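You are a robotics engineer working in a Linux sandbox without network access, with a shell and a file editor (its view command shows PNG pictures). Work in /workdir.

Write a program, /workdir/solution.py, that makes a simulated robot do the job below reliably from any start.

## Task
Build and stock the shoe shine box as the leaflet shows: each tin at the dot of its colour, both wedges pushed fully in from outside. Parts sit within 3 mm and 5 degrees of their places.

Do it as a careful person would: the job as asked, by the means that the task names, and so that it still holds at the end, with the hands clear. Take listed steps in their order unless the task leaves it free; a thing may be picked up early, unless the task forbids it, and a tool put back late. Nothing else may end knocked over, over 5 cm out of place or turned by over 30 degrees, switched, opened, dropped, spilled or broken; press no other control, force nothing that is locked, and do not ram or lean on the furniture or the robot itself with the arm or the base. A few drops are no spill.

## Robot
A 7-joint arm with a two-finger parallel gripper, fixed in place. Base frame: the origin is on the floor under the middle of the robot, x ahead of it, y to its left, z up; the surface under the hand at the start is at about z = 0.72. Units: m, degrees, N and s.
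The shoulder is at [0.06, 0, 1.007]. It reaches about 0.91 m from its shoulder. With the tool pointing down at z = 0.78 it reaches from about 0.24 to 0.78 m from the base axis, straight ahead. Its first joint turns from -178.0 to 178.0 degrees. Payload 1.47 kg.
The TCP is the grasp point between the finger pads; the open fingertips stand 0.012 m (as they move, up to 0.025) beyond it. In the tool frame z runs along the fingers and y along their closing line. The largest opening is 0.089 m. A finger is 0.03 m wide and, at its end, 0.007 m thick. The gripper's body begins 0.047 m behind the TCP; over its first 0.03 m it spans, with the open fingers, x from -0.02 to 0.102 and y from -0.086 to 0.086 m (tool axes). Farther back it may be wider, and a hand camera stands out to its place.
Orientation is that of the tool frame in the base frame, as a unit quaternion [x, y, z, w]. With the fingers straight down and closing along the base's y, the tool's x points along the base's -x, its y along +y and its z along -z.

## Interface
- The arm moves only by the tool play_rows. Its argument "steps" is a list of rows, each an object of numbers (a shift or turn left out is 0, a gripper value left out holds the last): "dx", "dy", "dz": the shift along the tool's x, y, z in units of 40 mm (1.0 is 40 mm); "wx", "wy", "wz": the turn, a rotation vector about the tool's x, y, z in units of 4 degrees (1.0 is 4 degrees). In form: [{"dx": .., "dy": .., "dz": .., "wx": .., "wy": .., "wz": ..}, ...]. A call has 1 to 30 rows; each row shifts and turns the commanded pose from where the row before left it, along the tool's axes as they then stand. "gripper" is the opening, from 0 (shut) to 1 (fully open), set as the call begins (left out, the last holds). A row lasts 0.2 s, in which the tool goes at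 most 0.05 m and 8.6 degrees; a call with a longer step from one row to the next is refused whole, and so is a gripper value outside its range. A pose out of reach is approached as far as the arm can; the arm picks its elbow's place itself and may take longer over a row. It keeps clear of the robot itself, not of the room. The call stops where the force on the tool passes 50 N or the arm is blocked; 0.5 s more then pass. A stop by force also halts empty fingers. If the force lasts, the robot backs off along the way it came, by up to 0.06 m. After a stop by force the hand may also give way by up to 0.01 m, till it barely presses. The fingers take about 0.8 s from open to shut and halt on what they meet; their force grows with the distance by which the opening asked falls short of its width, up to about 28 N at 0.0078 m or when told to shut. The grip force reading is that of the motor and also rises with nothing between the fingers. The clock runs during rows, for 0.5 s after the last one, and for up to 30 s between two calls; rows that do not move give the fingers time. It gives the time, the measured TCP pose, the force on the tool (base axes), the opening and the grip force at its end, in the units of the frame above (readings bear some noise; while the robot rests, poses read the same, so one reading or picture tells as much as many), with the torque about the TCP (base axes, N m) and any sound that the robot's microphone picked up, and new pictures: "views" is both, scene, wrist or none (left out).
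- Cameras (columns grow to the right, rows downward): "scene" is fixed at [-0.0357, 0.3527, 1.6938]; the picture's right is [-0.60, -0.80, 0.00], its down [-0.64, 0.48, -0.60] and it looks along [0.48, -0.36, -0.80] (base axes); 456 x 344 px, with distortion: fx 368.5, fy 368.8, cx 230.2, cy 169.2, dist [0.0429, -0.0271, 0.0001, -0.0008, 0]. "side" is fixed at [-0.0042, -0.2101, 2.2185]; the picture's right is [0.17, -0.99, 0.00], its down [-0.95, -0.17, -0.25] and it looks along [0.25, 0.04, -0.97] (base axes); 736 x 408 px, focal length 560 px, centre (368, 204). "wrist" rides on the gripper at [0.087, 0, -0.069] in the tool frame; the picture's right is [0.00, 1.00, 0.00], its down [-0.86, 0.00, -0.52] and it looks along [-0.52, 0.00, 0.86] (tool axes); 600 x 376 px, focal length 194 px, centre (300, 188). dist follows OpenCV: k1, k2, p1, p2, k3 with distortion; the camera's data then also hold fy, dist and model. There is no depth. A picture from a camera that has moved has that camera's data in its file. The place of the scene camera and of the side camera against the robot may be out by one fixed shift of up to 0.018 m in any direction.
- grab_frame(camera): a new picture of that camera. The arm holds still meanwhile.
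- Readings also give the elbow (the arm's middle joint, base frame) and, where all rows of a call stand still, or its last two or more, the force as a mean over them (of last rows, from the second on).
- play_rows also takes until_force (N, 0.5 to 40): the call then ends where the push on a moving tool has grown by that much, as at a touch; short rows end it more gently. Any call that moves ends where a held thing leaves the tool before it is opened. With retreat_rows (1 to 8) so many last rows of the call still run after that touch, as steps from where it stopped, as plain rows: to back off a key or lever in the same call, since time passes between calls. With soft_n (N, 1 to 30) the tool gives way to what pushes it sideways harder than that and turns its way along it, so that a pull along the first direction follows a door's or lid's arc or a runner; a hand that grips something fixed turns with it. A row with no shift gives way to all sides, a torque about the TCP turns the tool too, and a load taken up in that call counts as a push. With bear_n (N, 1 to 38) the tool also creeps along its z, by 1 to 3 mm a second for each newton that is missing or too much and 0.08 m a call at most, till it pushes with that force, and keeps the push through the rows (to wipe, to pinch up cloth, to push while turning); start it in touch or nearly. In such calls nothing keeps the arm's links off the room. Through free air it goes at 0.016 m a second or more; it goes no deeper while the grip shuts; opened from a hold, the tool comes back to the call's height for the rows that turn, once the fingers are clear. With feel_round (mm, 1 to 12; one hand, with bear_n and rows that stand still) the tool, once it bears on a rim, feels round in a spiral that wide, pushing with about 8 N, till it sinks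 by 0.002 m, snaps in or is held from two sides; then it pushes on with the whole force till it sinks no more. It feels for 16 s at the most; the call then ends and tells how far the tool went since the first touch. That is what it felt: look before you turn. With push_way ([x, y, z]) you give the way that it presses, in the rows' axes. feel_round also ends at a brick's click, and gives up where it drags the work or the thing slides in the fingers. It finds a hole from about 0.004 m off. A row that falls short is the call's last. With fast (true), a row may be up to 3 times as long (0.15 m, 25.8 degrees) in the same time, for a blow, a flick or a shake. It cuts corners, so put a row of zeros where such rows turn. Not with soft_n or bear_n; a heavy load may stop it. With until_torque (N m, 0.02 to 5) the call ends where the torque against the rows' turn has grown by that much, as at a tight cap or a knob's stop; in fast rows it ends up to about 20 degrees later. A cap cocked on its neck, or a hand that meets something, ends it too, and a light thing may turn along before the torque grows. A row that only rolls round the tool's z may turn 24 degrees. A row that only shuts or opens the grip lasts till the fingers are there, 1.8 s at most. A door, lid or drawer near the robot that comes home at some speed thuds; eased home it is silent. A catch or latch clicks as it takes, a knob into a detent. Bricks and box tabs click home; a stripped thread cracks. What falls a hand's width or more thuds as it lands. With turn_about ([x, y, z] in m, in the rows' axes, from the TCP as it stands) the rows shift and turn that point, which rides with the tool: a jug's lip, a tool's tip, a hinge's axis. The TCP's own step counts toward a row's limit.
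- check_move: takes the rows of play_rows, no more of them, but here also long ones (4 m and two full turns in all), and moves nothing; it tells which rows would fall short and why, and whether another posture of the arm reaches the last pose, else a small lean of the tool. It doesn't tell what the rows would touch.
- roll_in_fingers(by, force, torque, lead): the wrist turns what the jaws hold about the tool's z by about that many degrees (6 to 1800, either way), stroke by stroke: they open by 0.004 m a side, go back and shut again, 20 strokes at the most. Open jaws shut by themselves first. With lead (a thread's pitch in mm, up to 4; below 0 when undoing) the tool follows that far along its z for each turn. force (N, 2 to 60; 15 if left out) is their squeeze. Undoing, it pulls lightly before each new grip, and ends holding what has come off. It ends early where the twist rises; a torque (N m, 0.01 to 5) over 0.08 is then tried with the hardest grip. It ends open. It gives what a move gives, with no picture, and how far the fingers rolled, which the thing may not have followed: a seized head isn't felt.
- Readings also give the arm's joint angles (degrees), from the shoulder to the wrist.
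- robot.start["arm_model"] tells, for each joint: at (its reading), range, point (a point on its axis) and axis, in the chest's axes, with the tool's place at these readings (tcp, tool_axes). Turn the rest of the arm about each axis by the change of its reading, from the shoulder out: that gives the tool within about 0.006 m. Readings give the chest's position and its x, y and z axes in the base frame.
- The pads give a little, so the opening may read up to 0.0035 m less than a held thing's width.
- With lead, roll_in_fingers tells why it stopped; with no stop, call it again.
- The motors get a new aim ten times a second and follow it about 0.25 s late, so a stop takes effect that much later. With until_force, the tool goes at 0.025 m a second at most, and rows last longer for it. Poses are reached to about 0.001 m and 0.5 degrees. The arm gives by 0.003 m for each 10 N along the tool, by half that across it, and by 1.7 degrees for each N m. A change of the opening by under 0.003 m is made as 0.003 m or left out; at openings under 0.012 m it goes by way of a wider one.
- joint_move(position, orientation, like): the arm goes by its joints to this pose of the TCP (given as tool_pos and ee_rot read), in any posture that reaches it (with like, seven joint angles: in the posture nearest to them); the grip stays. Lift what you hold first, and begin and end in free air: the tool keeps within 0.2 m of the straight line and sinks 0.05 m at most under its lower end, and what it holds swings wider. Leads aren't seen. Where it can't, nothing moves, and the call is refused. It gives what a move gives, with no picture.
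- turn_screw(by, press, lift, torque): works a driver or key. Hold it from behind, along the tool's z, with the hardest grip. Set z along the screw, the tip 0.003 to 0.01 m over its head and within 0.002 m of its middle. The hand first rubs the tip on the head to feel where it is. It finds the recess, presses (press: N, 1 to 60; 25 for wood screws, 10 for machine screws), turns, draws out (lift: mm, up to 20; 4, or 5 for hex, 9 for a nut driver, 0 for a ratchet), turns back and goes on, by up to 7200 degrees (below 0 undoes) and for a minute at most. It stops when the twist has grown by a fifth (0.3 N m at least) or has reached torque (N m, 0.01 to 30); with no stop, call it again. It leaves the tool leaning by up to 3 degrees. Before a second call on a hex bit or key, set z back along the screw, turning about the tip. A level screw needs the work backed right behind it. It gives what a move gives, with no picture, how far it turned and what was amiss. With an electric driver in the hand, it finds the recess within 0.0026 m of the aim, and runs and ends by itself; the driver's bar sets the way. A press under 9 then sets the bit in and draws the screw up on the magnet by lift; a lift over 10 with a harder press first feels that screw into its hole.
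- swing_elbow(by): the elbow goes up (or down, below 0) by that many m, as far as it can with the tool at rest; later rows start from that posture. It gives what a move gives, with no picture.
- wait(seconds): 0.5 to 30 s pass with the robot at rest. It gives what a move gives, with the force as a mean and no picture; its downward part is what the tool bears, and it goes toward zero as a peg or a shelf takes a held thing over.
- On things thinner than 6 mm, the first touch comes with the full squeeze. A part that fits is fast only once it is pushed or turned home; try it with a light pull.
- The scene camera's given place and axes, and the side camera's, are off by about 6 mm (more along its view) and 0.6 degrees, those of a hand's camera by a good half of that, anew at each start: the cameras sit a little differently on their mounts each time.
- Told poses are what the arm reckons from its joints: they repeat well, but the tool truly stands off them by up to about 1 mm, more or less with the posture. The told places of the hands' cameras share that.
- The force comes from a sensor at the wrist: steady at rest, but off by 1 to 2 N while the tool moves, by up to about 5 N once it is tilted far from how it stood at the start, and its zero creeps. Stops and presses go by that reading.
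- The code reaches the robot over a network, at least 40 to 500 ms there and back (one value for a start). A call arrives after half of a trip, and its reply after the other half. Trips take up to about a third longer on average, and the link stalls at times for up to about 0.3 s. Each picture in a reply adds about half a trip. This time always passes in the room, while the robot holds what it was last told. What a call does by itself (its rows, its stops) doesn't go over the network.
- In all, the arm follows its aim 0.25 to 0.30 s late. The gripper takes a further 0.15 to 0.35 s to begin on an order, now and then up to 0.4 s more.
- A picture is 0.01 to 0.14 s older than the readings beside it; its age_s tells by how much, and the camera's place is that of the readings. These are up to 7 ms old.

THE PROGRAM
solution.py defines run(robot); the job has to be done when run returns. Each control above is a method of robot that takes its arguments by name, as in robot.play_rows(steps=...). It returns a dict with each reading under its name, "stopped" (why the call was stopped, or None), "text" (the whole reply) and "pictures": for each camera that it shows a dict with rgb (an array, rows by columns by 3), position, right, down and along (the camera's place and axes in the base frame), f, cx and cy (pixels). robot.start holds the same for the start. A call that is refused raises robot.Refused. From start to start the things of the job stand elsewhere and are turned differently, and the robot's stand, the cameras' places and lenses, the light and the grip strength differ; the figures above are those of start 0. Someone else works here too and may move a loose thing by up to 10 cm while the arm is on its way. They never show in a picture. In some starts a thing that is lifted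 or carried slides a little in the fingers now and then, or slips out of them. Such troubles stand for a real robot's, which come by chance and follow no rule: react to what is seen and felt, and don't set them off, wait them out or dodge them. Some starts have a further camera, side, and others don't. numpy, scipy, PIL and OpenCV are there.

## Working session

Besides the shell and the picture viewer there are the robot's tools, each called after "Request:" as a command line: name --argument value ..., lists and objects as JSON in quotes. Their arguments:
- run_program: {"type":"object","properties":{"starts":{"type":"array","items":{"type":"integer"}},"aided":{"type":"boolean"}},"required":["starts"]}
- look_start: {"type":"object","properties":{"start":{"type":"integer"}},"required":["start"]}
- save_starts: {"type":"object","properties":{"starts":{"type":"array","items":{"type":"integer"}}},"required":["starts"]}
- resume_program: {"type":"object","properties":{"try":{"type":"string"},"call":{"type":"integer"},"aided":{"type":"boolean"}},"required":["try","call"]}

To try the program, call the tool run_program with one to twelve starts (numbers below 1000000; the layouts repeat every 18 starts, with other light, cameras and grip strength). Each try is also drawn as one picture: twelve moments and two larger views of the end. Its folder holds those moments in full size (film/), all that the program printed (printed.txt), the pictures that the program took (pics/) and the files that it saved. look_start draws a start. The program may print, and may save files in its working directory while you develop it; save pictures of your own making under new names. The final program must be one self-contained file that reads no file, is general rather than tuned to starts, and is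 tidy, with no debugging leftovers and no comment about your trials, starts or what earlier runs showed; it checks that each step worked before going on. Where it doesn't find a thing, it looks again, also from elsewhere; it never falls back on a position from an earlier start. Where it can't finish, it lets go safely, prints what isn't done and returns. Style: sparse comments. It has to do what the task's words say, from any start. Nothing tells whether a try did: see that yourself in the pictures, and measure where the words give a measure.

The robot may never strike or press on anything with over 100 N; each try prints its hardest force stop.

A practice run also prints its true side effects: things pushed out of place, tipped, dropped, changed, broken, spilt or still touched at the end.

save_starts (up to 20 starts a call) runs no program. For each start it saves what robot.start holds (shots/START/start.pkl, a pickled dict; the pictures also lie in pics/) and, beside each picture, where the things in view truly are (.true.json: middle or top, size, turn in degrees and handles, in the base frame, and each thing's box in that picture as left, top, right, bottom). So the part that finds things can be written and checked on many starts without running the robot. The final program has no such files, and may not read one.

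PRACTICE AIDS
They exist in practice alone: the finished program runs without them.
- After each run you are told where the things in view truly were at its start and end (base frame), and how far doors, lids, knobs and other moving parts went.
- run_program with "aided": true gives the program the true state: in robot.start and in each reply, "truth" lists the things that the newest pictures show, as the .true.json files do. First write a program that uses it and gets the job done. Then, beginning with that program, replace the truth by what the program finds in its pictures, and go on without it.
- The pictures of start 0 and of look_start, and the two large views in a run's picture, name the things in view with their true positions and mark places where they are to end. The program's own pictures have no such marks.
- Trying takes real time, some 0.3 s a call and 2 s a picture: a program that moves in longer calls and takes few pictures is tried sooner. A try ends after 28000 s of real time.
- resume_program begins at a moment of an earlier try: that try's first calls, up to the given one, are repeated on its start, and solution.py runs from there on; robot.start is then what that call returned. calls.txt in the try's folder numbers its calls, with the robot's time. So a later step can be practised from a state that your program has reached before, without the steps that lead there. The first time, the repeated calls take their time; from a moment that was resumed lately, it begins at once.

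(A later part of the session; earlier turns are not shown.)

```bash
cd /workdir; cat src/h_job.py
```

```text
# ---------------------------------------------------------------- the job

class Seat:
    """Where one of some like parts belongs: at a pose in the anchor's frame, reached along way over the length run."""

    def __init__(self, name, choices, anchor, place, yaw, run, way=-Z):
        self.name, self.choices, self.anchor, self.part = name, choices, anchor, None
        self.local, self.run, self.local_way = pose(MM * np.array(place)) @ turn(Z, yaw), run * MM, way

    @property
    def T(self):
        return self.anchor.part.T @ self.local

    @property
    def way(self):
        return self.anchor.part.T[:3, :3] @ self.local_way


class Job(Planner):
    def __init__(self, robot):
        super().__init__(robot)
        self.steps, self.origin = [], None

    def prepare(self):
        tins = {c: Part(f"{c} tin", kind) for c, kind in TIN_KINDS.items()}
        brushes = {c: Part(f"{c} brush", BRUSH_KINDS[c]) for c in ("red", "beige", "black")}
        bar, footrest, dauber = Part("top bar", BAR_KIND), Part("footrest", FOOTREST_KIND), Part("dauber", DAUBER_KIND)
        slats, panels, bottles, wedges = ([Part(name, kind), Part(name, kind)] for name, kind in (
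            ("slat", SLAT_KIND), ("end panel", PANEL_KIND), ("bottle", BOTTLE_KIND), ("wedge", WEDGE_KIND)))
        dots = self.survey([bar, *slats, *panels, footrest, Part("bowl", BOWL_KIND), *brushes.values(), *bottles,
                            *list(tins.values())[::-1], dauber, *wedges])
        base = Seat("base plate", [], None, (0, 0, 0), 0, 0)
        base.part = self.plate
        ends = [Seat("end panel", panels, base, (0, y, -DEPTH), yaw, DEPTH) for y, yaw in ((SPAN, 0), (-SPAN, 180))]
        top = Seat("top bar", [bar], base, (0, 0, 118 - DEPTH), 90, 37)
        self.steps = [
            [Seat(f"{c} tin", [tins[c]], base, (x, y, 28 - DEPTH), 0, DEPTH) for c, (x, y) in zip(dots, TIN_SLOTS)],
            [Seat(f"{c} brush", [brushes[c]], base, (x, y, -DEPTH), 90, DEPTH) for c, (x, y) in POCKETS.items()]
            + [Seat("bottle", bottles, base, (x, y, -DEPTH), 0, DEPTH) for x, y in BOTTLE_HOLES]
            + [Seat("dauber", [dauber], base, (*DAUBER_HOLE, -DEPTH), 0, DEPTH)],
            ends,
            [Seat("slat", slats, base, (x, 0, 36 - DEPTH), 90, 34) for x in (72, -72)],
            [top],
            [Seat("wedge", wedges, end, (0, -1.3, 130.5), -90, 28.3, -Y) for end in ends],
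            [Seat("footrest", [footrest], top, (0, 0, 12), 180, 10)]]
        self.dots = dots  #D
        for s, i in zip(sum(self.steps, []), RESUME['seats'] if RESUME else []): s.part = i and self.parts[i]  #D

    def confirm(self, part, views):
        """Takes a new look at the part that is to be picked, and refines its pose."""
        views.append(self.look())
        merit, T = self.judge(part, part.T, views[-1:], (3, 3, 0.5, 1, 1, 3))
        log('  confirm', round(merit, 2), show(inv(part.T) @ T))  #D
        if merit < 0.17 or apart(T, part.T, part.shape.centre)[0] > 0.004:
            part.lose()
            raise Trouble(f"the {part.name} is not where it was")
        part.T = self.judge(part, T, views, (1, 1, 0.3, 0.3, 0.3, 1), (3, 2, 2))[1]

    def take(self, site, grip):
        part, spin, views = site.part, site.best(grip)[1], []
        tool, width = (values[grip] for values in part.kind.grips[:2])
        back = spin @ tool @ shift(z=-site.BACK)
        log('take', part.name, 'grip', show(tool), 'tilt', round(angle((part.T @ spin @ tool)[:3, 2], -Z)), 't', self.reply['time_s'])  #D
        self.grip(width + PLAY)
        self.travel(self.over(part.T @ back))
        self.confirm(part, views)
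        self.creep(part.T @ back)
        self.confirm(part, views)
        self.creep(part.T @ spin @ tool)
        self.grip(0)
        if abs(self.opening - width) > 0.004:
            log('  gripped', self.opening, self.force)  #D
            self.grip(width + PLAY)
            self.slide(part.T @ back)
            part.lose()
            raise Trouble(f"the fingers missed the {part.name}")
        off = inv(self.tool) @ part.T @ spin @ tool
        self.held, self.width, self.origin = part, width, (site.T, spin)
        self.hold = twist(np.r_[off[:3, 3] * (1, 0, 1), rotvec(off) * (0, 1, 0)]) @ inv(tool)
        self.slide(shift(z=0.015) @ self.aim, 0.005)
        self.rise()

    def gauge(self, view):
        """Looks whether the held part has slid in the fingers, and if so, how it sits now."""
        part, tool = self.held, view.hand.T
        known = tool @ self.hold
        kept, T0 = self.judge(part, known, [view], (0.2, 0.3, 0.2, 0.15, 0.15, 0.15), (2.5, 2, 2), tool[:3, :3])
        merit, T = self.judge(part, known, [view], (4, 0.3, 4, 0.15, 4, 0.15), (12, 8, 5, 3, 2), tool[:3, :3])
        edges = part.shape.edge[view.outline(part.shape, known)[0]]
        moved = np.linalg.norm(view.project(apply(T, edges)) - view.project(apply(known, edges)), axis=1)
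        slid = len(edges) and np.median(moved) > 4 and merit > kept + 0.15
        log('  gauge', round(kept, 2), show(inv(tool) @ T0 @ inv(self.hold)), round(merit, 2), show(inv(tool) @ T @ inv(self.hold)), np.median(moved).round(1), 'SLID' * int(slid))  #D
        dump(self, 'gauge', part, known, view)  #D
        self.hold = inv(tool) @ (T if slid else T0)

    def sight(self, seat):
        view, anchor = self.look(), seat.anchor.part
        self.gauge(view)
        merit, T = self.judge(anchor, anchor.T, [view], (0.7, 0.7, 0.3, 0.05, 0.05, 0.15), (4, 2.5, 2))
        log('  anchor', round(merit, 2), show(inv(anchor.T) @ T))  #D
        if merit > self.LIKELY:
            anchor.T = T

    def release(self, play):
        part = self.held
        part.T, self.held = self.tool @ self.hold, None
        self.grip(self.width + play)
        self.slide(self.aim @ shift(z=-Site.BACK), 0.01)
        self.rise()

    def put_down(self, T, spin):
        part = self.held
        self.travel(self.over(T @ spin @ inv(self.hold)))
        self.gauge(self.look())
        tool = T @ spin @ inv(self.hold)
        self.creep(shift(z=0.015) @ tool)
        self.slide(shift(z=-0.004) @ tool, 0.003, until_force=3)
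        log('  put down', show(inv(T @ spin) @ self.tool @ self.hold))  #D
        self.release(PLAY)
        merit, part.T = self.judge(part, T, [self.look()], (5, 5, 1, 4, 4, 6), (10, 6, 4, 2.5, 2))
        log('  lies', round(merit, 2), show(inv(T) @ part.T))  #D
        if merit < self.SURE:
            part.lose()

    def press(self, seat, tool, radius):
        """Lowers the held part into its seat; if it stands on the rim, feels round for the way in."""
        def home():
            return (tool(0) - self.tool)[:3, 3] @ seat.way < 0.005

        def error(): return show(inv(tool(0) @ self.hold) @ self.tool @ self.hold)  #D
        self.slide(tool(seat.run + 0.004))
        log('  insert', error(), end=' ')  #D
        for force, step in ((4, 0.004), (12, 0.002)):
            self.slide(tool(-0.005), step, until_force=force)
            log(error(), '' if self.stopped else 'free', end=' ')  #D
        log('')  #D
        if not home():
            self.feel(seat.way, radius)
            log('  feel', error(), self.force, self.stopped, self.reply['time_s'])  #D
        return home()

    def drive(self, seat, tool):
        """Pushes a wedge in up to its head. That makes the panel sway, so the hand then eases back with it."""
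        self.slide(tool(seat.run + 0.004))
        return self.slide(tool(-0.0025), 0.002, until_force=3) and self.slide(tool(-0.0005), 0.0005)

    def insert(self, seat, spin):
        def tool(out):
            return pose(-out * seat.way) @ seat.T @ spin @ inv(self.hold)

        part, out = self.held, seat.run + 0.008
        self.travel(self.over(tool(out)))
        self.sight(seat)
        self.slide(shift(z=self.aim[2, 3] - tool(out)[2, 3]) @ tool(out))
        self.creep(tool(out))
        for radius in (2, 3, 5):
            self.sight(seat)
            if self.drive(seat, tool) if part.kind is WEDGE_KIND else self.press(seat, tool, radius):
                break
            self.slide(pose((tool(out) - self.tool)[:3, 3] @ seat.way * seat.way) @ self.tool, 0.005)
        else:
            raise Trouble(f"the {seat.name} does not go in")
        self.release(LET_GO)
        view = self.look()
        merit, T = self.judge(part, seat.T, [view], (2, 2, 2, 2, 2, 2))
        log('  seated', round(merit, 2), show(inv(seat.T) @ T))  #D
        dump(self, 'seated', part, seat.T, view)  #D
        part.T, part.seated, seat.part = seat.T, True, part

    def fill(self, seat):
        loose = [part for part in seat.choices if not part.seated]
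        part = min(loose, key=lambda p: np.inf if p.T is None else np.linalg.norm(p.centre - seat.T[:3, 3]))
        for _ in range(6):
            if part.T is None:
                self.look_for(part)
            site = Site(self, part, seat.T, seat.way, seat.run + 0.004, LET_GO)
            start, grip, goal = self.plan(part, site)
            self.take(start, grip)
            if goal is site:
                return self.insert(seat, site.best(grip)[1])
            self.put_down(goal.T, goal.best(grip)[1])
        raise Trouble(f"the {part.name} could not be turned the right way")

    def make_way(self, step):
        """Moves aside the parts of later steps that this one would shut in."""
        ghosts = [Body(seat.name, seat.choices[0].shape, seat.T) for seat in step]
        later = self.steps[self.steps.index(step) + 1:]
        for part in self.standing():
            near = any(part.gap(ghost, 0.1) < 0.1 for ghost in ghosts)
            if near and any(part in seat.choices for seats in later for seat in seats):
                move = self.plan_aside(part, ghosts)
                if move:
                    start, grip, goal = move
                    self.take(start, grip)
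                    self.put_down(goal.T, goal.best(grip)[1])

    def withdraw(self):
        """Lets go of what is held and lifts the hand clear."""
        self.slide(shift(z=0.01) @ self.aim, 0.005)
        self.rise()
        if self.held:
            self.put_down(*self.origin)

    def build(self):
        for step in self.steps:
            pending = [seat for seat in step if seat.part is None]
            if not pending: continue  #D
            for _ in range(5 + 2 * len(step)):
                try:
                    keep(self)  #D
                    if len(pending) == len(step):
                        self.make_way(step)
                    self.fill(pending[0])
                    pending.pop(0)
                except Trouble as trouble:
                    print(f"Trying again: {trouble}.")
                    log("TROUBLE", trouble, self.reply["time_s"], self.robot.n, self.stopped, self.force)  #D
                    self.withdraw()
                    if isinstance(trouble, Blocked):
                        pending.append(pending.pop(0))
                if not pending:
                    break
            else:
                raise Trouble(f"the {pending[0].name} could not be fitted")


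def run(robot):
    robot = Counted(robot)  #D
    job = Job(robot)
    try:
        job.prepare()
        job.build()
    except Trouble as trouble:
        print(f"Stopped: {trouble}.")
    log('time', job.reply['time_s'], 'cpu', round(time.process_time()))  #D
```

```bash
cd /workdir; cat src/c_see.py src/d_arm.py src/e_move.py
```

```text
# ---------------------------------------------------------------- seeing

CAMERA = pose((0.0865, 0, -0.0701), np.array([(0, 1, 0), (-0.8558, 0, -0.5173), (-0.5173, 0, 0.8558)]).T)


class View:
    """A picture from the hand's camera. The mount's error is shared by all views."""
    mount = np.eye(4)
    pine = np.array([0.68, 0.41, 0.16], np.float32)

    def __init__(self, picture, opening):
        self.told = pose(picture["position"], unit(np.array([picture[k] for k in ("right", "down", "along")])).T)
        self.f, self.middle = picture["f"], np.array([picture["cx"], picture["cy"]]) - 0.5
        self.rgb = np.asarray(picture["rgb"])
        self.linear = (self.rgb.astype(np.float32) / 255) ** 2.2
        self.hand = Body("hand", hand_shape(opening), self.told @ inv(CAMERA))

    @property
    def T(self):
        return self.told @ View.mount

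    @property
    def eye(self):
        return self.T[:3, 3]

    def project(self, points, T=None):
        local = apply(inv(self.T if T is None else T), points)
        return self.middle + self.f * local[..., :2] / np.maximum(local[..., 2:], 1e-3)

    def sample(self, image, pixels):
        pixels = np.asarray(pixels, np.float32)
        return cv2.remap(image, pixels[..., 0], pixels[..., 1], cv2.INTER_LINEAR, borderMode=cv2.BORDER_REPLICATE)

    def shows(self, points, others=(), hand_slack=2 * MM):
        pixels = self.project(points)
        shown = ((pixels > 3) & (pixels < np.array(self.rgb.shape[1::-1]) - 4)).all(1)
        for body, slack in [(self.hand, hand_slack)] + [(b, 0.5 * MM) for b in others]:
            if shown.any():
                shown[shown] = ~body.hides(self.eye, points[shown], slack)
        return shown

    def outline(self, shape, T, others=()):
        """Which of the shape's edge points are in view, with their pixels and the outward normals there."""
        eye = apply(inv(T), self.eye)
        rays = unit(eye - shape.edge)
        a, b = (rays * shape.side_a).sum(1), (rays * shape.side_b).sum(1)
        index = np.flatnonzero(shape.rim(eye) | (shape.sharp & (a > 0.15) & (b > 0.15)))
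        index = index[~shape.hides(eye, shape.edge[index], -0.2 * MM)]
        index = index[self.shows(apply(T, shape.edge[index]), others)]
        pixels, ahead, outside = (self.project(apply(T, shape.edge[index] + MM * d))
                                  for d in (0, shape.tangent[index], (shape.side_a + shape.side_b)[index]))
        normals = unit(ahead - pixels)[:, ::-1] * (1, -1)
        return index, pixels, normals * np.sign(((outside - pixels) * normals).sum(1, keepdims=True))

    def find_edges(self, pixels, normals, colours, two_sided, reach):
        """For each pixel, the likeliest edge along its normal that has the colour inside, and its weight."""
        steps = np.arange(-reach - 3, reach + 3.1, 0.5)
        line = pixels[:, None] + steps[:, None] * normals[:, None]
        along = (normals[:, ::-1] * (1, -1))[:, None]
        profile = sum(self.sample(self.linear, line + k * along) for k in (-1, 0, 1)) / 3
        alike = np.ones(profile.shape[:2])
        for colour in set(colours) - {""}:
            alike[colours == colour] = np.minimum(1, 0.15 + 3 * likeness(profile[colours == colour], colour))
        alike = np.maximum(alike[:, :-9], alike[:, 9:] * two_sided[:, None])[:, 1:-1]
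        inner, outer, steps = profile[:, 3:-6], profile[:, 6:-3], steps[3:-6] + 0.75
        slope = np.linalg.norm(outer - inner, axis=2)
        contrast = np.linalg.norm((outer - inner) / (outer + inner + 0.012), axis=2)[:, 1:-1]
        peak = (slope[:, 1:-1] >= slope[:, :-2]) & (slope[:, 1:-1] > slope[:, 2:])
        weight = peak * alike * np.clip((contrast - 0.04) / 0.15, 0, 1)
        k, row = (weight * np.minimum(contrast, 0.3) ** 0.5 * np.exp(-(steps[1:-1] / reach) ** 2)).argmax(1), np.arange(len(pixels))
        before, top, after = slope[row, k], slope[row, k + 1], slope[row, k + 2]
        offset = steps[k + 1] + 0.25 * np.clip((after - before) / (2 * top - before - after + 1e-9), -1, 1)
        return pixels + offset[:, None] * normals, weight[row, k]

    def match(self, shape, T, others, reach):
        index, pixels, normals = self.outline(shape, T, others)
        if not len(index):
            return index, pixels, normals, np.zeros(0)
        flat = (shape.side_a[index] == shape.side_b[index]).all(1)
        pixels, weight = self.find_edges(pixels, normals, shape.edge_colour[index], flat, reach)
        return index, pixels, normals, weight


def fit(shape, T, views, loose, others=(), reaches=(6, 4, 2.5, 2), axes=np.eye(3)):
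    """Moves the shape till its edges lie on those of the pictures.

    loose says how far it may be off: mm along, and degrees about, the given axes; six more values free the mount.
    The outline may swell or shrink a little, as blur makes it.
    Returns the pose and the share of its edges that were found, balanced over their directions.
    """
    frame = pose(apply(T, shape.centre), axes)
    local, mount = inv(frame) @ T, View.mount
    scale = np.array(loose) * np.resize([MM] * 3 + [np.radians(1)] * 3, len(loose))
    x, prior = np.zeros(len(loose) + 1), np.eye(len(loose) + 1)

    def placed(x):
        if len(loose) > 6:
            View.mount = mount @ twist((x[:-1] * scale)[6:])
        return frame @ twist(x[:-1] * scale) @ local

    def errors(x):
        T = placed(x)
        return 0.4 * x[-1] * rim + np.concatenate([((view.project(apply(T, shape.edge[index])) - pixels) * normals).sum(1)
                                                   for view, (index, pixels, normals, _) in zip(views, found)])

    for reach in reaches:
        found = [view.match(shape, placed(x), others, reach) for view in views]
        if sum(len(m[0]) for m in found) < 8:
            return T, 0.0
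        rim = np.concatenate([shape.rim(apply(inv(placed(x)), view.eye))[m[0]] for view, m in zip(views, found)])
        weight, error = np.concatenate([m[3] for m in found]), errors(x)
        slopes = np.stack([(errors(x + 1e-3 * e) - error) / 1e-3 for e in prior], axis=1)
        step = 0 * x
        for width in np.geomspace(reach, reach / 5, 6):
            w = weight / (1 + ((error + slopes @ step) / width) ** 2) ** 2 / max(1, width)
            step = -np.linalg.solve(slopes.T @ (w[:, None] * slopes) + prior, slopes.T @ (w * error) + x)
        x = x + step
    good, T = weight * np.exp(-(errors(x) / 0.9) ** 2), placed(x)
    across = np.vstack([unit(np.cross(shape.tangent[m[0]], shape.edge[m[0]] - apply(inv(T), view.eye))) ** 2
                        for view, m in zip(views, found)])
    return T, float(np.prod((good @ across + 3 * good.mean()) / (across.sum(0) + 3)) ** (1 / 3))


# Hues and the span of brightness, as logarithms against the plate's pine.
TONES = {"pine": (0.05, -0.08, -1.7, 0.8), "beige": (-0.1, 0.25, -1.0, 0.9), "walnut": (0.18, 0.12, -3.6, -1.2),
         "black": (-0.33, 0.65, -5.0, -2.0), "white": (-0.42, 0.65, -1.0, 1.5), "brown": (0.45, -0.1, -2.8, -0.8),
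         "red": (1.8, 0.45, -2.8, -0.3), "blue": (-0.95, 1.9, -2.6, 0.0), "green": (-1.9, -0.25, -2.6, -0.3)}


def likeness(linear, colour):
    r, g, b = np.moveaxis(np.log(linear / View.pine + 0.01), -1, 0)
    red, blue, darkest, lightest = TONES[colour]
    level = (r + g + b) / 3
    off = (((r - g - red) / (0.17 + 0.3 * abs(red))) ** 2 + ((b - g - blue) / (0.27 + 0.15 * abs(blue))) ** 2
           + ((level - np.clip(level, darkest, lightest)) / 0.4) ** 2)
    return np.exp(-off / 2)


def colour_fit(shape, T, views, others=()):
    """How well the pictures show the shape's colours where its skin would be."""
    found = {c: [] for c in set(shape.colour) - {""}}
    for view in views:
        eye = apply(inv(T), view.eye)
        index = np.flatnonzero((unit(eye - shape.skin) * shape.normal).sum(1) > 0.3)
        index = index[~shape.hides(eye, shape.skin[index], -0.2 * MM)]
        index = index[view.shows(apply(T, shape.skin[index]), others)]
        for colour in found:
            points = apply(T, shape.skin[index[shape.colour[index] == colour]])
            if len(points):
                found[colour] += list(likeness(view.sample(view.linear, view.project(points)[None])[0], colour))
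    means = [np.mean(f) for f in found.values() if f] or [0]
    return float(np.prod(means) ** (1 / len(means)))


def best_views(shape, T, views, others, count):
    centre = apply(T, shape.centre)
    points = apply(T, shape.skin[::max(1, len(shape.skin) // 40)])
    views = sorted(views, key=lambda v: np.linalg.norm(v.eye - centre))
    merits = [v.shows(points, others).mean() ** 2 / (0.1 + np.linalg.norm(v.eye - centre)) ** 2 for v in views]
    return [views[i] for i in np.argsort(merits)[::-1][:count] if merits[i] > 0.2 * max(merits)]


class Scan:
    """Views laid onto slices at given heights over the ground. What has that height lines up in all of them."""
    PITCH, LAYER, BINS = 2.5 * MM, 4 * MM, 12

    def __init__(self, views, frame, xs, ys, ground):
        self.views, self.frame, self.layers = views, frame, {}
        x, y = np.meshgrid(np.arange(*xs, self.PITCH), np.arange(*ys, self.PITCH), indexing="ij")
        self.grid = np.dstack([x, y, ground(x, y)])
        self.local = [np.float32(np.moveaxis(apply(inv(v.T) @ frame, self.grid), -1, 0)).copy() for v in views]
        self.free = [self.past_hand(v) for v in views]

    @staticmethod
    def past_hand(view):
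        rows, columns = view.rgb.shape[:2]
        pixels = np.dstack(np.meshgrid(np.arange(2, columns, 4), np.arange(2, rows, 4))).reshape(-1, 2)
        points = apply(view.T, 0.3 * np.c_[(pixels - view.middle) / view.f, np.ones(len(pixels))])
        free = view.shows(points, hand_slack=4 * MM).reshape(-1, len(range(2, columns, 4)))
        return cv2.resize(np.float32(free), (columns, rows))

    def make_layer(self, height):
        field, colour, total = 0, 0, 10
        for view, local, free in zip(self.views, self.local, self.free):
            x, y, z = local + np.float32(height * view.T[2, :3, None, None])
            pixels = [float(m) + float(view.f) * p / np.maximum(z, 1e-3) for m, p in zip(view.middle, (x, y))]
            weight = cv2.remap(free, *pixels, cv2.INTER_LINEAR) / (0.03 + x * x + y * y + z * z) ** 3
            tone = np.log(cv2.remap(view.linear, *pixels, cv2.INTER_LINEAR, borderMode=cv2.BORDER_REPLICATE) + 0.012)
            gy, gx = (cv2.Sobel(tone, -1, *d, scale=0.25) for d in ((1, 0), (0, 1)))
            cos, sin = (cv2.transform(p, np.ones((1, 3))) for p in (gy * gy - gx * gx, -2 * gx * gy))
            field = field + np.stack([cos, sin]) * (weight / (cv2.magnitude(cos, sin) + 0.15))
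            colour, total = colour + tone * weight[..., None], total + weight
        layer = {"colour": np.maximum(np.exp(colour / total[..., None]) - 0.012, 0)}
        for i, a in enumerate(2 * np.pi * np.arange(self.BINS) / self.BINS):
            edges = np.maximum(field[0] * float(np.cos(a)) + field[1] * float(np.sin(a)), 0) / total
            layer[i] = cv2.blur(cv2.dilate(edges, np.ones((2, 2))), (2, 2), anchor=(0, 0)) + 0.001
        return layer

    def map_of(self, height, key):
        """The strength of edges of one direction, or the likeness to a colour, at that height."""
        k = round(height / self.LAYER)
        if k not in self.layers:
            self.layers[k] = self.make_layer(k * self.LAYER)
        if key not in self.layers[k]:
            self.layers[k][key] = likeness(self.layers[k]["colour"], key)
        return self.layers[k][key]

    def gathered(self, points, maps):
        """For every place, the mean of the maps at the points' offsets from it."""
        total = np.zeros(self.grid.shape[:2], np.float32)
        rows, columns = total.shape
        for (i, j), values in zip(np.round(points[:, :2] / self.PITCH).astype(int).tolist(), maps):
            if abs(i) < rows and abs(j) < columns:
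                total[max(0, -i):rows - max(0, i), max(0, -j):columns - max(0, j)] += \
                    values[max(0, i):rows + min(0, i), max(0, j):columns + min(0, j)]
        return total / max(1, len(points))

    def vacant(self, bodies):
        mask = np.ones(self.grid.shape[:2], np.float32)
        for body in bodies:
            cells = (apply(inv(self.frame) @ body.T, body.shape.corners) - self.grid[0, 0])[:, 1::-1] / self.PITCH
            cv2.fillConvexPoly(mask, cv2.convexHull(np.int32(np.round(cells))), 0)
        return mask

    def candidates(self, shape, rest, period, count, taken=()):
        """The likeliest poses of the shape, lying as rest says and turned about the vertical."""
        eye = apply(inv(rest), (0.001, 0.001, 5))
        a, b = shape.side_a @ unit(eye), shape.side_b @ unit(eye)
        rim = ((a > 0) != (b > 0)) | (shape.sharp & (a > 0.1) & (b > 0.1))
        rim = np.flatnonzero(rim & (np.abs(shape.tangent @ rest[2, :3]) < 0.65) & ~shape.hides(eye, shape.edge, -0.2 * MM))
        top = (shape.normal @ rest[2, :3] > 0.6) & (shape.colour != "") & ~shape.hides(eye, shape.skin, -0.2 * MM)
        lengthwise = np.abs(shape.tangent[rim] @ rest[0, :3]) > np.abs(shape.tangent[rim] @ rest[1, :3])
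        along, across, top = (i[np.linspace(0, len(i) - 1, min(n, len(i))).astype(int)]
                              for i, n in ((rim[lengthwise], 40), (rim[~lengthwise], 40), (np.flatnonzero(top), 16)))
        reach = np.linalg.norm(apply(rest, shape.corners)[:, :2], axis=1).max()
        vacant = self.vacant(taken)
        best, best_yaw = np.zeros((2, *vacant.shape), np.float32)
        for yaw in np.linspace(0, period, int(np.radians(period) * reach / 0.007) + 1, endpoint=False):
            T = turn(Z, yaw) @ rest
            skin = apply(T, shape.skin[top])
            score = 0.15 + self.gathered(skin, [self.map_of(p[2], c) for p, c in zip(skin, shape.colour[top])])
            score *= self.gathered(skin, [vacant] * len(skin)) ** 3
            for group in (along, across):
                points = apply(T, shape.edge[group])
                bins = np.round(heading(T[:3, :3] @ shape.tangent[group].T) / 180 * self.BINS).astype(int) % self.BINS
                score *= np.sqrt(self.gathered(points, [self.map_of(p[2], i) for p, i in zip(points, bins.tolist())]))
            best_yaw[score > best] = yaw
            best = np.maximum(best, score)
        peaks = np.argwhere((best == ndimage.maximum_filter(best, 7)) & (best > 0.1))
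        peaks = sorted(map(tuple, peaks), key=lambda p: -best[p])[:count]
        return [(best[p], self.frame @ pose(self.grid[p]) @ turn(Z, best_yaw[p]) @ rest) for p in peaks]


# ---------------------------------------------------------------- the arm

SHOULDER = np.array([0.06, 0, 1.007])
JOINT_POINTS = SHOULDER + MM * np.array([(0, 0, 0), (0, 0, 0), (0, 0, 293), (52.5, 0, 293), (-25, 0, 635.5),
                                         (-25, 0, 635.5), (-101, 0, 732.5)])
STRETCHED = pose(SHOULDER + (-0.101, 0, 0.8823), np.diag([-1, -1, 1]))
JOINT_LIMITS = np.array([(-165, 165), (-100, 105), (-1, 1), (40, 172), (-150, 150), (14, 135), (-165, 165)])
FULL_OPENING = 0.089


class Trouble(Exception):
    """A step did not go as planned."""


class Blocked(Trouble):
    """A step can't be done while things stand as they do."""


def tool_at(joints):
    T = np.eye(4)
    for point, axis, q in zip(JOINT_POINTS, (Z, Y, Z, Y, Z, Y, Z), joints):
        T = T @ pose(point) @ turn(axis, q) @ pose(-point)
    return T @ STRETCHED


def forearm_at(tool, joints):
    T = tool @ inv(STRETCHED)
    for i, axis in ((6, Z), (5, Y)):
        T = T @ pose(JOINT_POINTS[i]) @ turn(axis, -joints[i]) @ pose(-JOINT_POINTS[i])
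    return Body("forearm", FOREARM, T @ pose(JOINT_POINTS[5]))


def postures(tools):
    """Joint angles with the elbow straight up for each tool pose; NaN where there are none."""
    tools = np.reshape(tools, (-1, 4, 4))
    tcp, x, z = tools[:, :3, 3] - SHOULDER, tools[:, :3, 0], tools[:, :3, 2]
    upper, fore = np.hypot(0.0525, 0.293), np.hypot(0.0775, 0.3425)
    upper_lean, fore_lean = np.arctan2(0.0525, 0.293), np.arctan2(-0.0775, 0.3425)
    forearm = unit((tcp - 0.2468 * z) * (1, 1, 0))
    for _ in range(14):
        y6 = unit(np.cross(forearm, z))
        x6 = np.cross(y6, z)
        wrist = tcp + 0.076 * x6 - 0.2468 * z
        out = unit(wrist * (1, 1, 0))
        cosine = ((wrist ** 2).sum(1) - upper ** 2 - fore ** 2) / (2 * upper * fore)
        bend = np.arccos(np.clip(cosine, -1, 1))
        q2 = (np.arctan2((wrist * out).sum(1), wrist[:, 2]) - upper_lean
              - np.arctan2(fore * np.sin(bend), upper + fore * np.cos(bend)))
        q4 = bend + upper_lean - fore_lean
        before, forearm = forearm, np.sin(q2 + q4)[:, None] * out + np.cos(q2 + q4)[:, None] * Z

    def between(a, b, axis):
        return np.arctan2((np.cross(a, b) * axis).sum(1), (a * b).sum(1))

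    joints = np.degrees(np.c_[np.arctan2(out[:, 1], out[:, 0]), q2, 0 * q2, q4, between(np.cross(Z, out), y6, forearm),
                              between(forearm, z, y6), between(-x6, x, z)])
    valid = ((joints > JOINT_LIMITS[:, 0]) & (joints < JOINT_LIMITS[:, 1])).all(1)
    joints[~valid | (np.linalg.norm(before - forearm, axis=1) > 0.003)] = np.nan
    return joints


class Arm:
    """Wraps the robot's controls. aim is the commanded pose, hold the held part's pose in the tool's frame."""

    def __init__(self, robot):
        self.robot = robot
        self.read(robot.start)
        self.aim = self.tool
        self.held, self.hold, self.width = None, None, None

    def read(self, reply):
        self.tool = pose(reply["tool_pos"], Rotation.from_quat(reply["ee_rot"]).as_matrix())
        self.joints, self.opening = np.array(reply["joint angles"], float), reply["opening"]
        self.force, self.stopped = np.array(reply["force"], float), reply["stopped"]
        self.reply = reply  #D

    def slide(self, goal, step=0.015, **options):
        """Goes straight to the goal. Returns whether it got there without a stop."""
        start, way, spin = self.aim, goal[:3, 3] - self.aim[:3, 3], rotvec(inv(self.aim) @ goal)
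        n = int(max(np.linalg.norm(way) / step, np.degrees(np.linalg.norm(spin)) / 4)) + 1
        rows = []
        for i in range(n):
            axes = (start @ twist(np.r_[0, 0, 0, spin * i / n]))[:3, :3]
            values = np.r_[way @ axes / 0.04, np.degrees(spin) / 4] / n
            rows.append(dict(zip(("dx", "dy", "dz", "wx", "wy", "wz"), values.tolist())))
        for i in range(0, n, 30):
            self.read(self.robot.play_rows(steps=rows[i:i + 30], **options))
            if self.stopped:
                break
        done = min(1, (self.tool - start)[:3, 3] @ way / (way @ way + 1e-9)) if self.stopped else 1
        self.aim = pose(done * way) @ start @ twist(np.r_[0, 0, 0, spin * max(0, done)])
        self.check()
        return not self.stopped

    def swing(self, joints):
        goal = tool_at(joints)
        try:
            self.read(self.robot.joint_move(position=goal[:3, 3].tolist(), like=joints.tolist(),
                                            orientation=Rotation.from_matrix(goal[:3, :3]).as_quat().tolist()))
        except self.robot.Refused as refusal:
            raise Trouble(f"a move was refused: {refusal}")
        self.aim = self.tool if self.stopped else goal
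        self.check()
        if self.stopped:
            raise Trouble(f"a move was {self.stopped}")

    def grip(self, opening):
        self.read(self.robot.play_rows(steps=[{}], gripper=float(np.clip(opening / FULL_OPENING, 0, 1))))

    def feel(self, way, radius):
        push = (way @ self.tool[:3, :3]).tolist()
        self.read(self.robot.play_rows(steps=[{}] * 3, bear_n=10, feel_round=radius, push_way=push))
        self.aim = self.tool
        self.check()

    def look(self):
        return View(self.robot.grab_frame(camera="wrist")["pictures"]["wrist"], self.opening)

    def check(self):
        if self.held and self.opening < self.width - 0.005:
            part, self.held = self.held, None
            part.T = self.tool @ self.hold
            part.lose()
            raise Trouble(f"the {part.name} slipped out of the fingers")


DOWN = pose(axes=np.diag([1, -1, -1]))
ROOM = 0.02


def outward(point):
    return unit((point - SHOULDER) * (1, 1, 0))


class Mover(Arm):
    """Moves the hand, and what it holds, clear of the bodies that it knows. Sideways it moves only over the floor."""

    def __init__(self, robot):
        super().__init__(robot)
        self.fixtures, self.parts = [Body("column", COLUMN, np.eye(4))], []
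        self.floor = Body("floor", block((-1000, 1000), (-1000, 1000), (0, 170)), shift(z=TABLE_HEIGHT))

    def standing(self, *apart_from):
        return [b for b in self.parts if b.T is not None and b is not self.held and b not in apart_from]

    def load(self, tool):
        return [Body("load", self.held.shape, tool @ self.hold)] if self.held else []

    def room(self, joints, limit):
        """The free distance around the hand, its load and the forearm, up to the limit."""
        tool = tool_at(joints)
        movers = [Body("hand", hand_shape(self.opening), tool), forearm_at(tool, joints)] + self.load(tool)
        for a, b in itertools.product(movers, self.standing() + self.fixtures + [self.floor]):
            limit = a.gap(b, limit)
        return limit

    def over(self, tool):
        """The lowest pose above this one from which the hand is free to move off."""
        tools = [shift(z=rise) @ tool for rise in np.arange(0, 0.3, 0.01)]
        for higher, joints in zip(tools, postures(tools)):
            if not np.isnan(joints[0]):
                tool = higher
                if self.room(joints, ROOM) >= ROOM:
                    break
        return tool

    def clear_way(self, stops, room=0.025):
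        """Whether the way through these postures keeps its distance, as far as its two ends allow."""
        way = []
        for a, b in zip(stops, stops[1:]):
            way += list(np.linspace(a, b, int(np.radians(np.abs(b - a)) @ (0.6, 0.5, 0.3, 0.4, 0.2, 0.3, 0.15) / 0.025) + 2))
        ends = [(tool_at(q)[:3, 3], self.room(q, room)) for q in (way[0], way[-1])]
        for joints in way[len(way) // 2::4] + way:
            place = tool_at(joints)[:3, 3]
            need = min([room] + [free - 2 * MM + 0.1 * np.linalg.norm(place - end) for end, free in ends])
            if self.room(joints, need) < need:
                return False
        return True

    @staticmethod
    def raised(tool, height):
        inward = -outward(tool[:3, 3])
        steps = sorted(np.arange(-0.1, 0.3, 0.02), key=abs)
        joints = postures([pose(s * inward + max(0, height - tool[2, 3]) * Z) @ tool for s in steps])
        return [q for q in joints if not np.isnan(q[0])][:1]

    def route(self, goal):
        end = postures(goal)[0]
        if np.isnan(end[0]):
            raise Trouble("the pose is out of reach")
        if self.clear_way([self.joints, end]):
            return [end]
        for rise in (0.03, 0.07, 0.12, 0.18, 0.25, 0.32):
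            height = max(self.tool[2, 3], goal[2, 3]) + rise
            first, second = self.raised(self.tool, height), self.raised(goal, height)
            for by_way_of in (first, second, first + second):
                if self.clear_way([self.joints] + by_way_of + [end]):
                    return by_way_of + [end]
        raise Trouble("there is no free way")

    def travel(self, goal):
        for stop in self.route(goal):
            for joints in np.linspace(self.joints, stop, int(abs(stop[0] - self.joints[0]) / 55) + 2)[1:]:
                self.swing(joints)

    def rise(self):
        self.slide(self.over(self.aim))

    def creep(self, goal):
        if not self.slide(goal, until_force=6):
            raise Trouble("the hand met something on its way")

    def vantages(self, target, distance, yaw):
        """Tool poses that show the target, best first. At yaw, the camera's side of the hand is to point."""
        out = outward(target)
        sight = CAMERA[:3, 3] + distance * unit(np.array([-0.25, 0, 1]))
        choices = itertools.product((0, 20, -20, 45, -45, 75, -75, 110, -110, 180), (0, 12, -12, 24, 36, 48), (0, 0.05, 0.1))
        choices = sorted(choices, key=lambda c: abs(c[0]) / 2 + abs(c[1]) + 400 * c[2])
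        tools = np.array([pose(target) @ turn(np.cross(out, Z), lean) @ turn(Z, yaw + aside) @ DOWN @ pose(-sight - back * Z)
                          for aside, lean, back in choices])
        return (T for T, q in zip(tools, postures(tools)) if not np.isnan(q[0]) and self.room(q, ROOM) >= ROOM)

    def look_at(self, target, distance, yaws):
        """Views of the target from those of these sides that the hand can get to."""
        views = []
        for yaw in yaws:
            for tool in itertools.islice(self.vantages(target, distance, yaw), 1):
                self.travel(tool)
                views.append(self.look())
        return views
```

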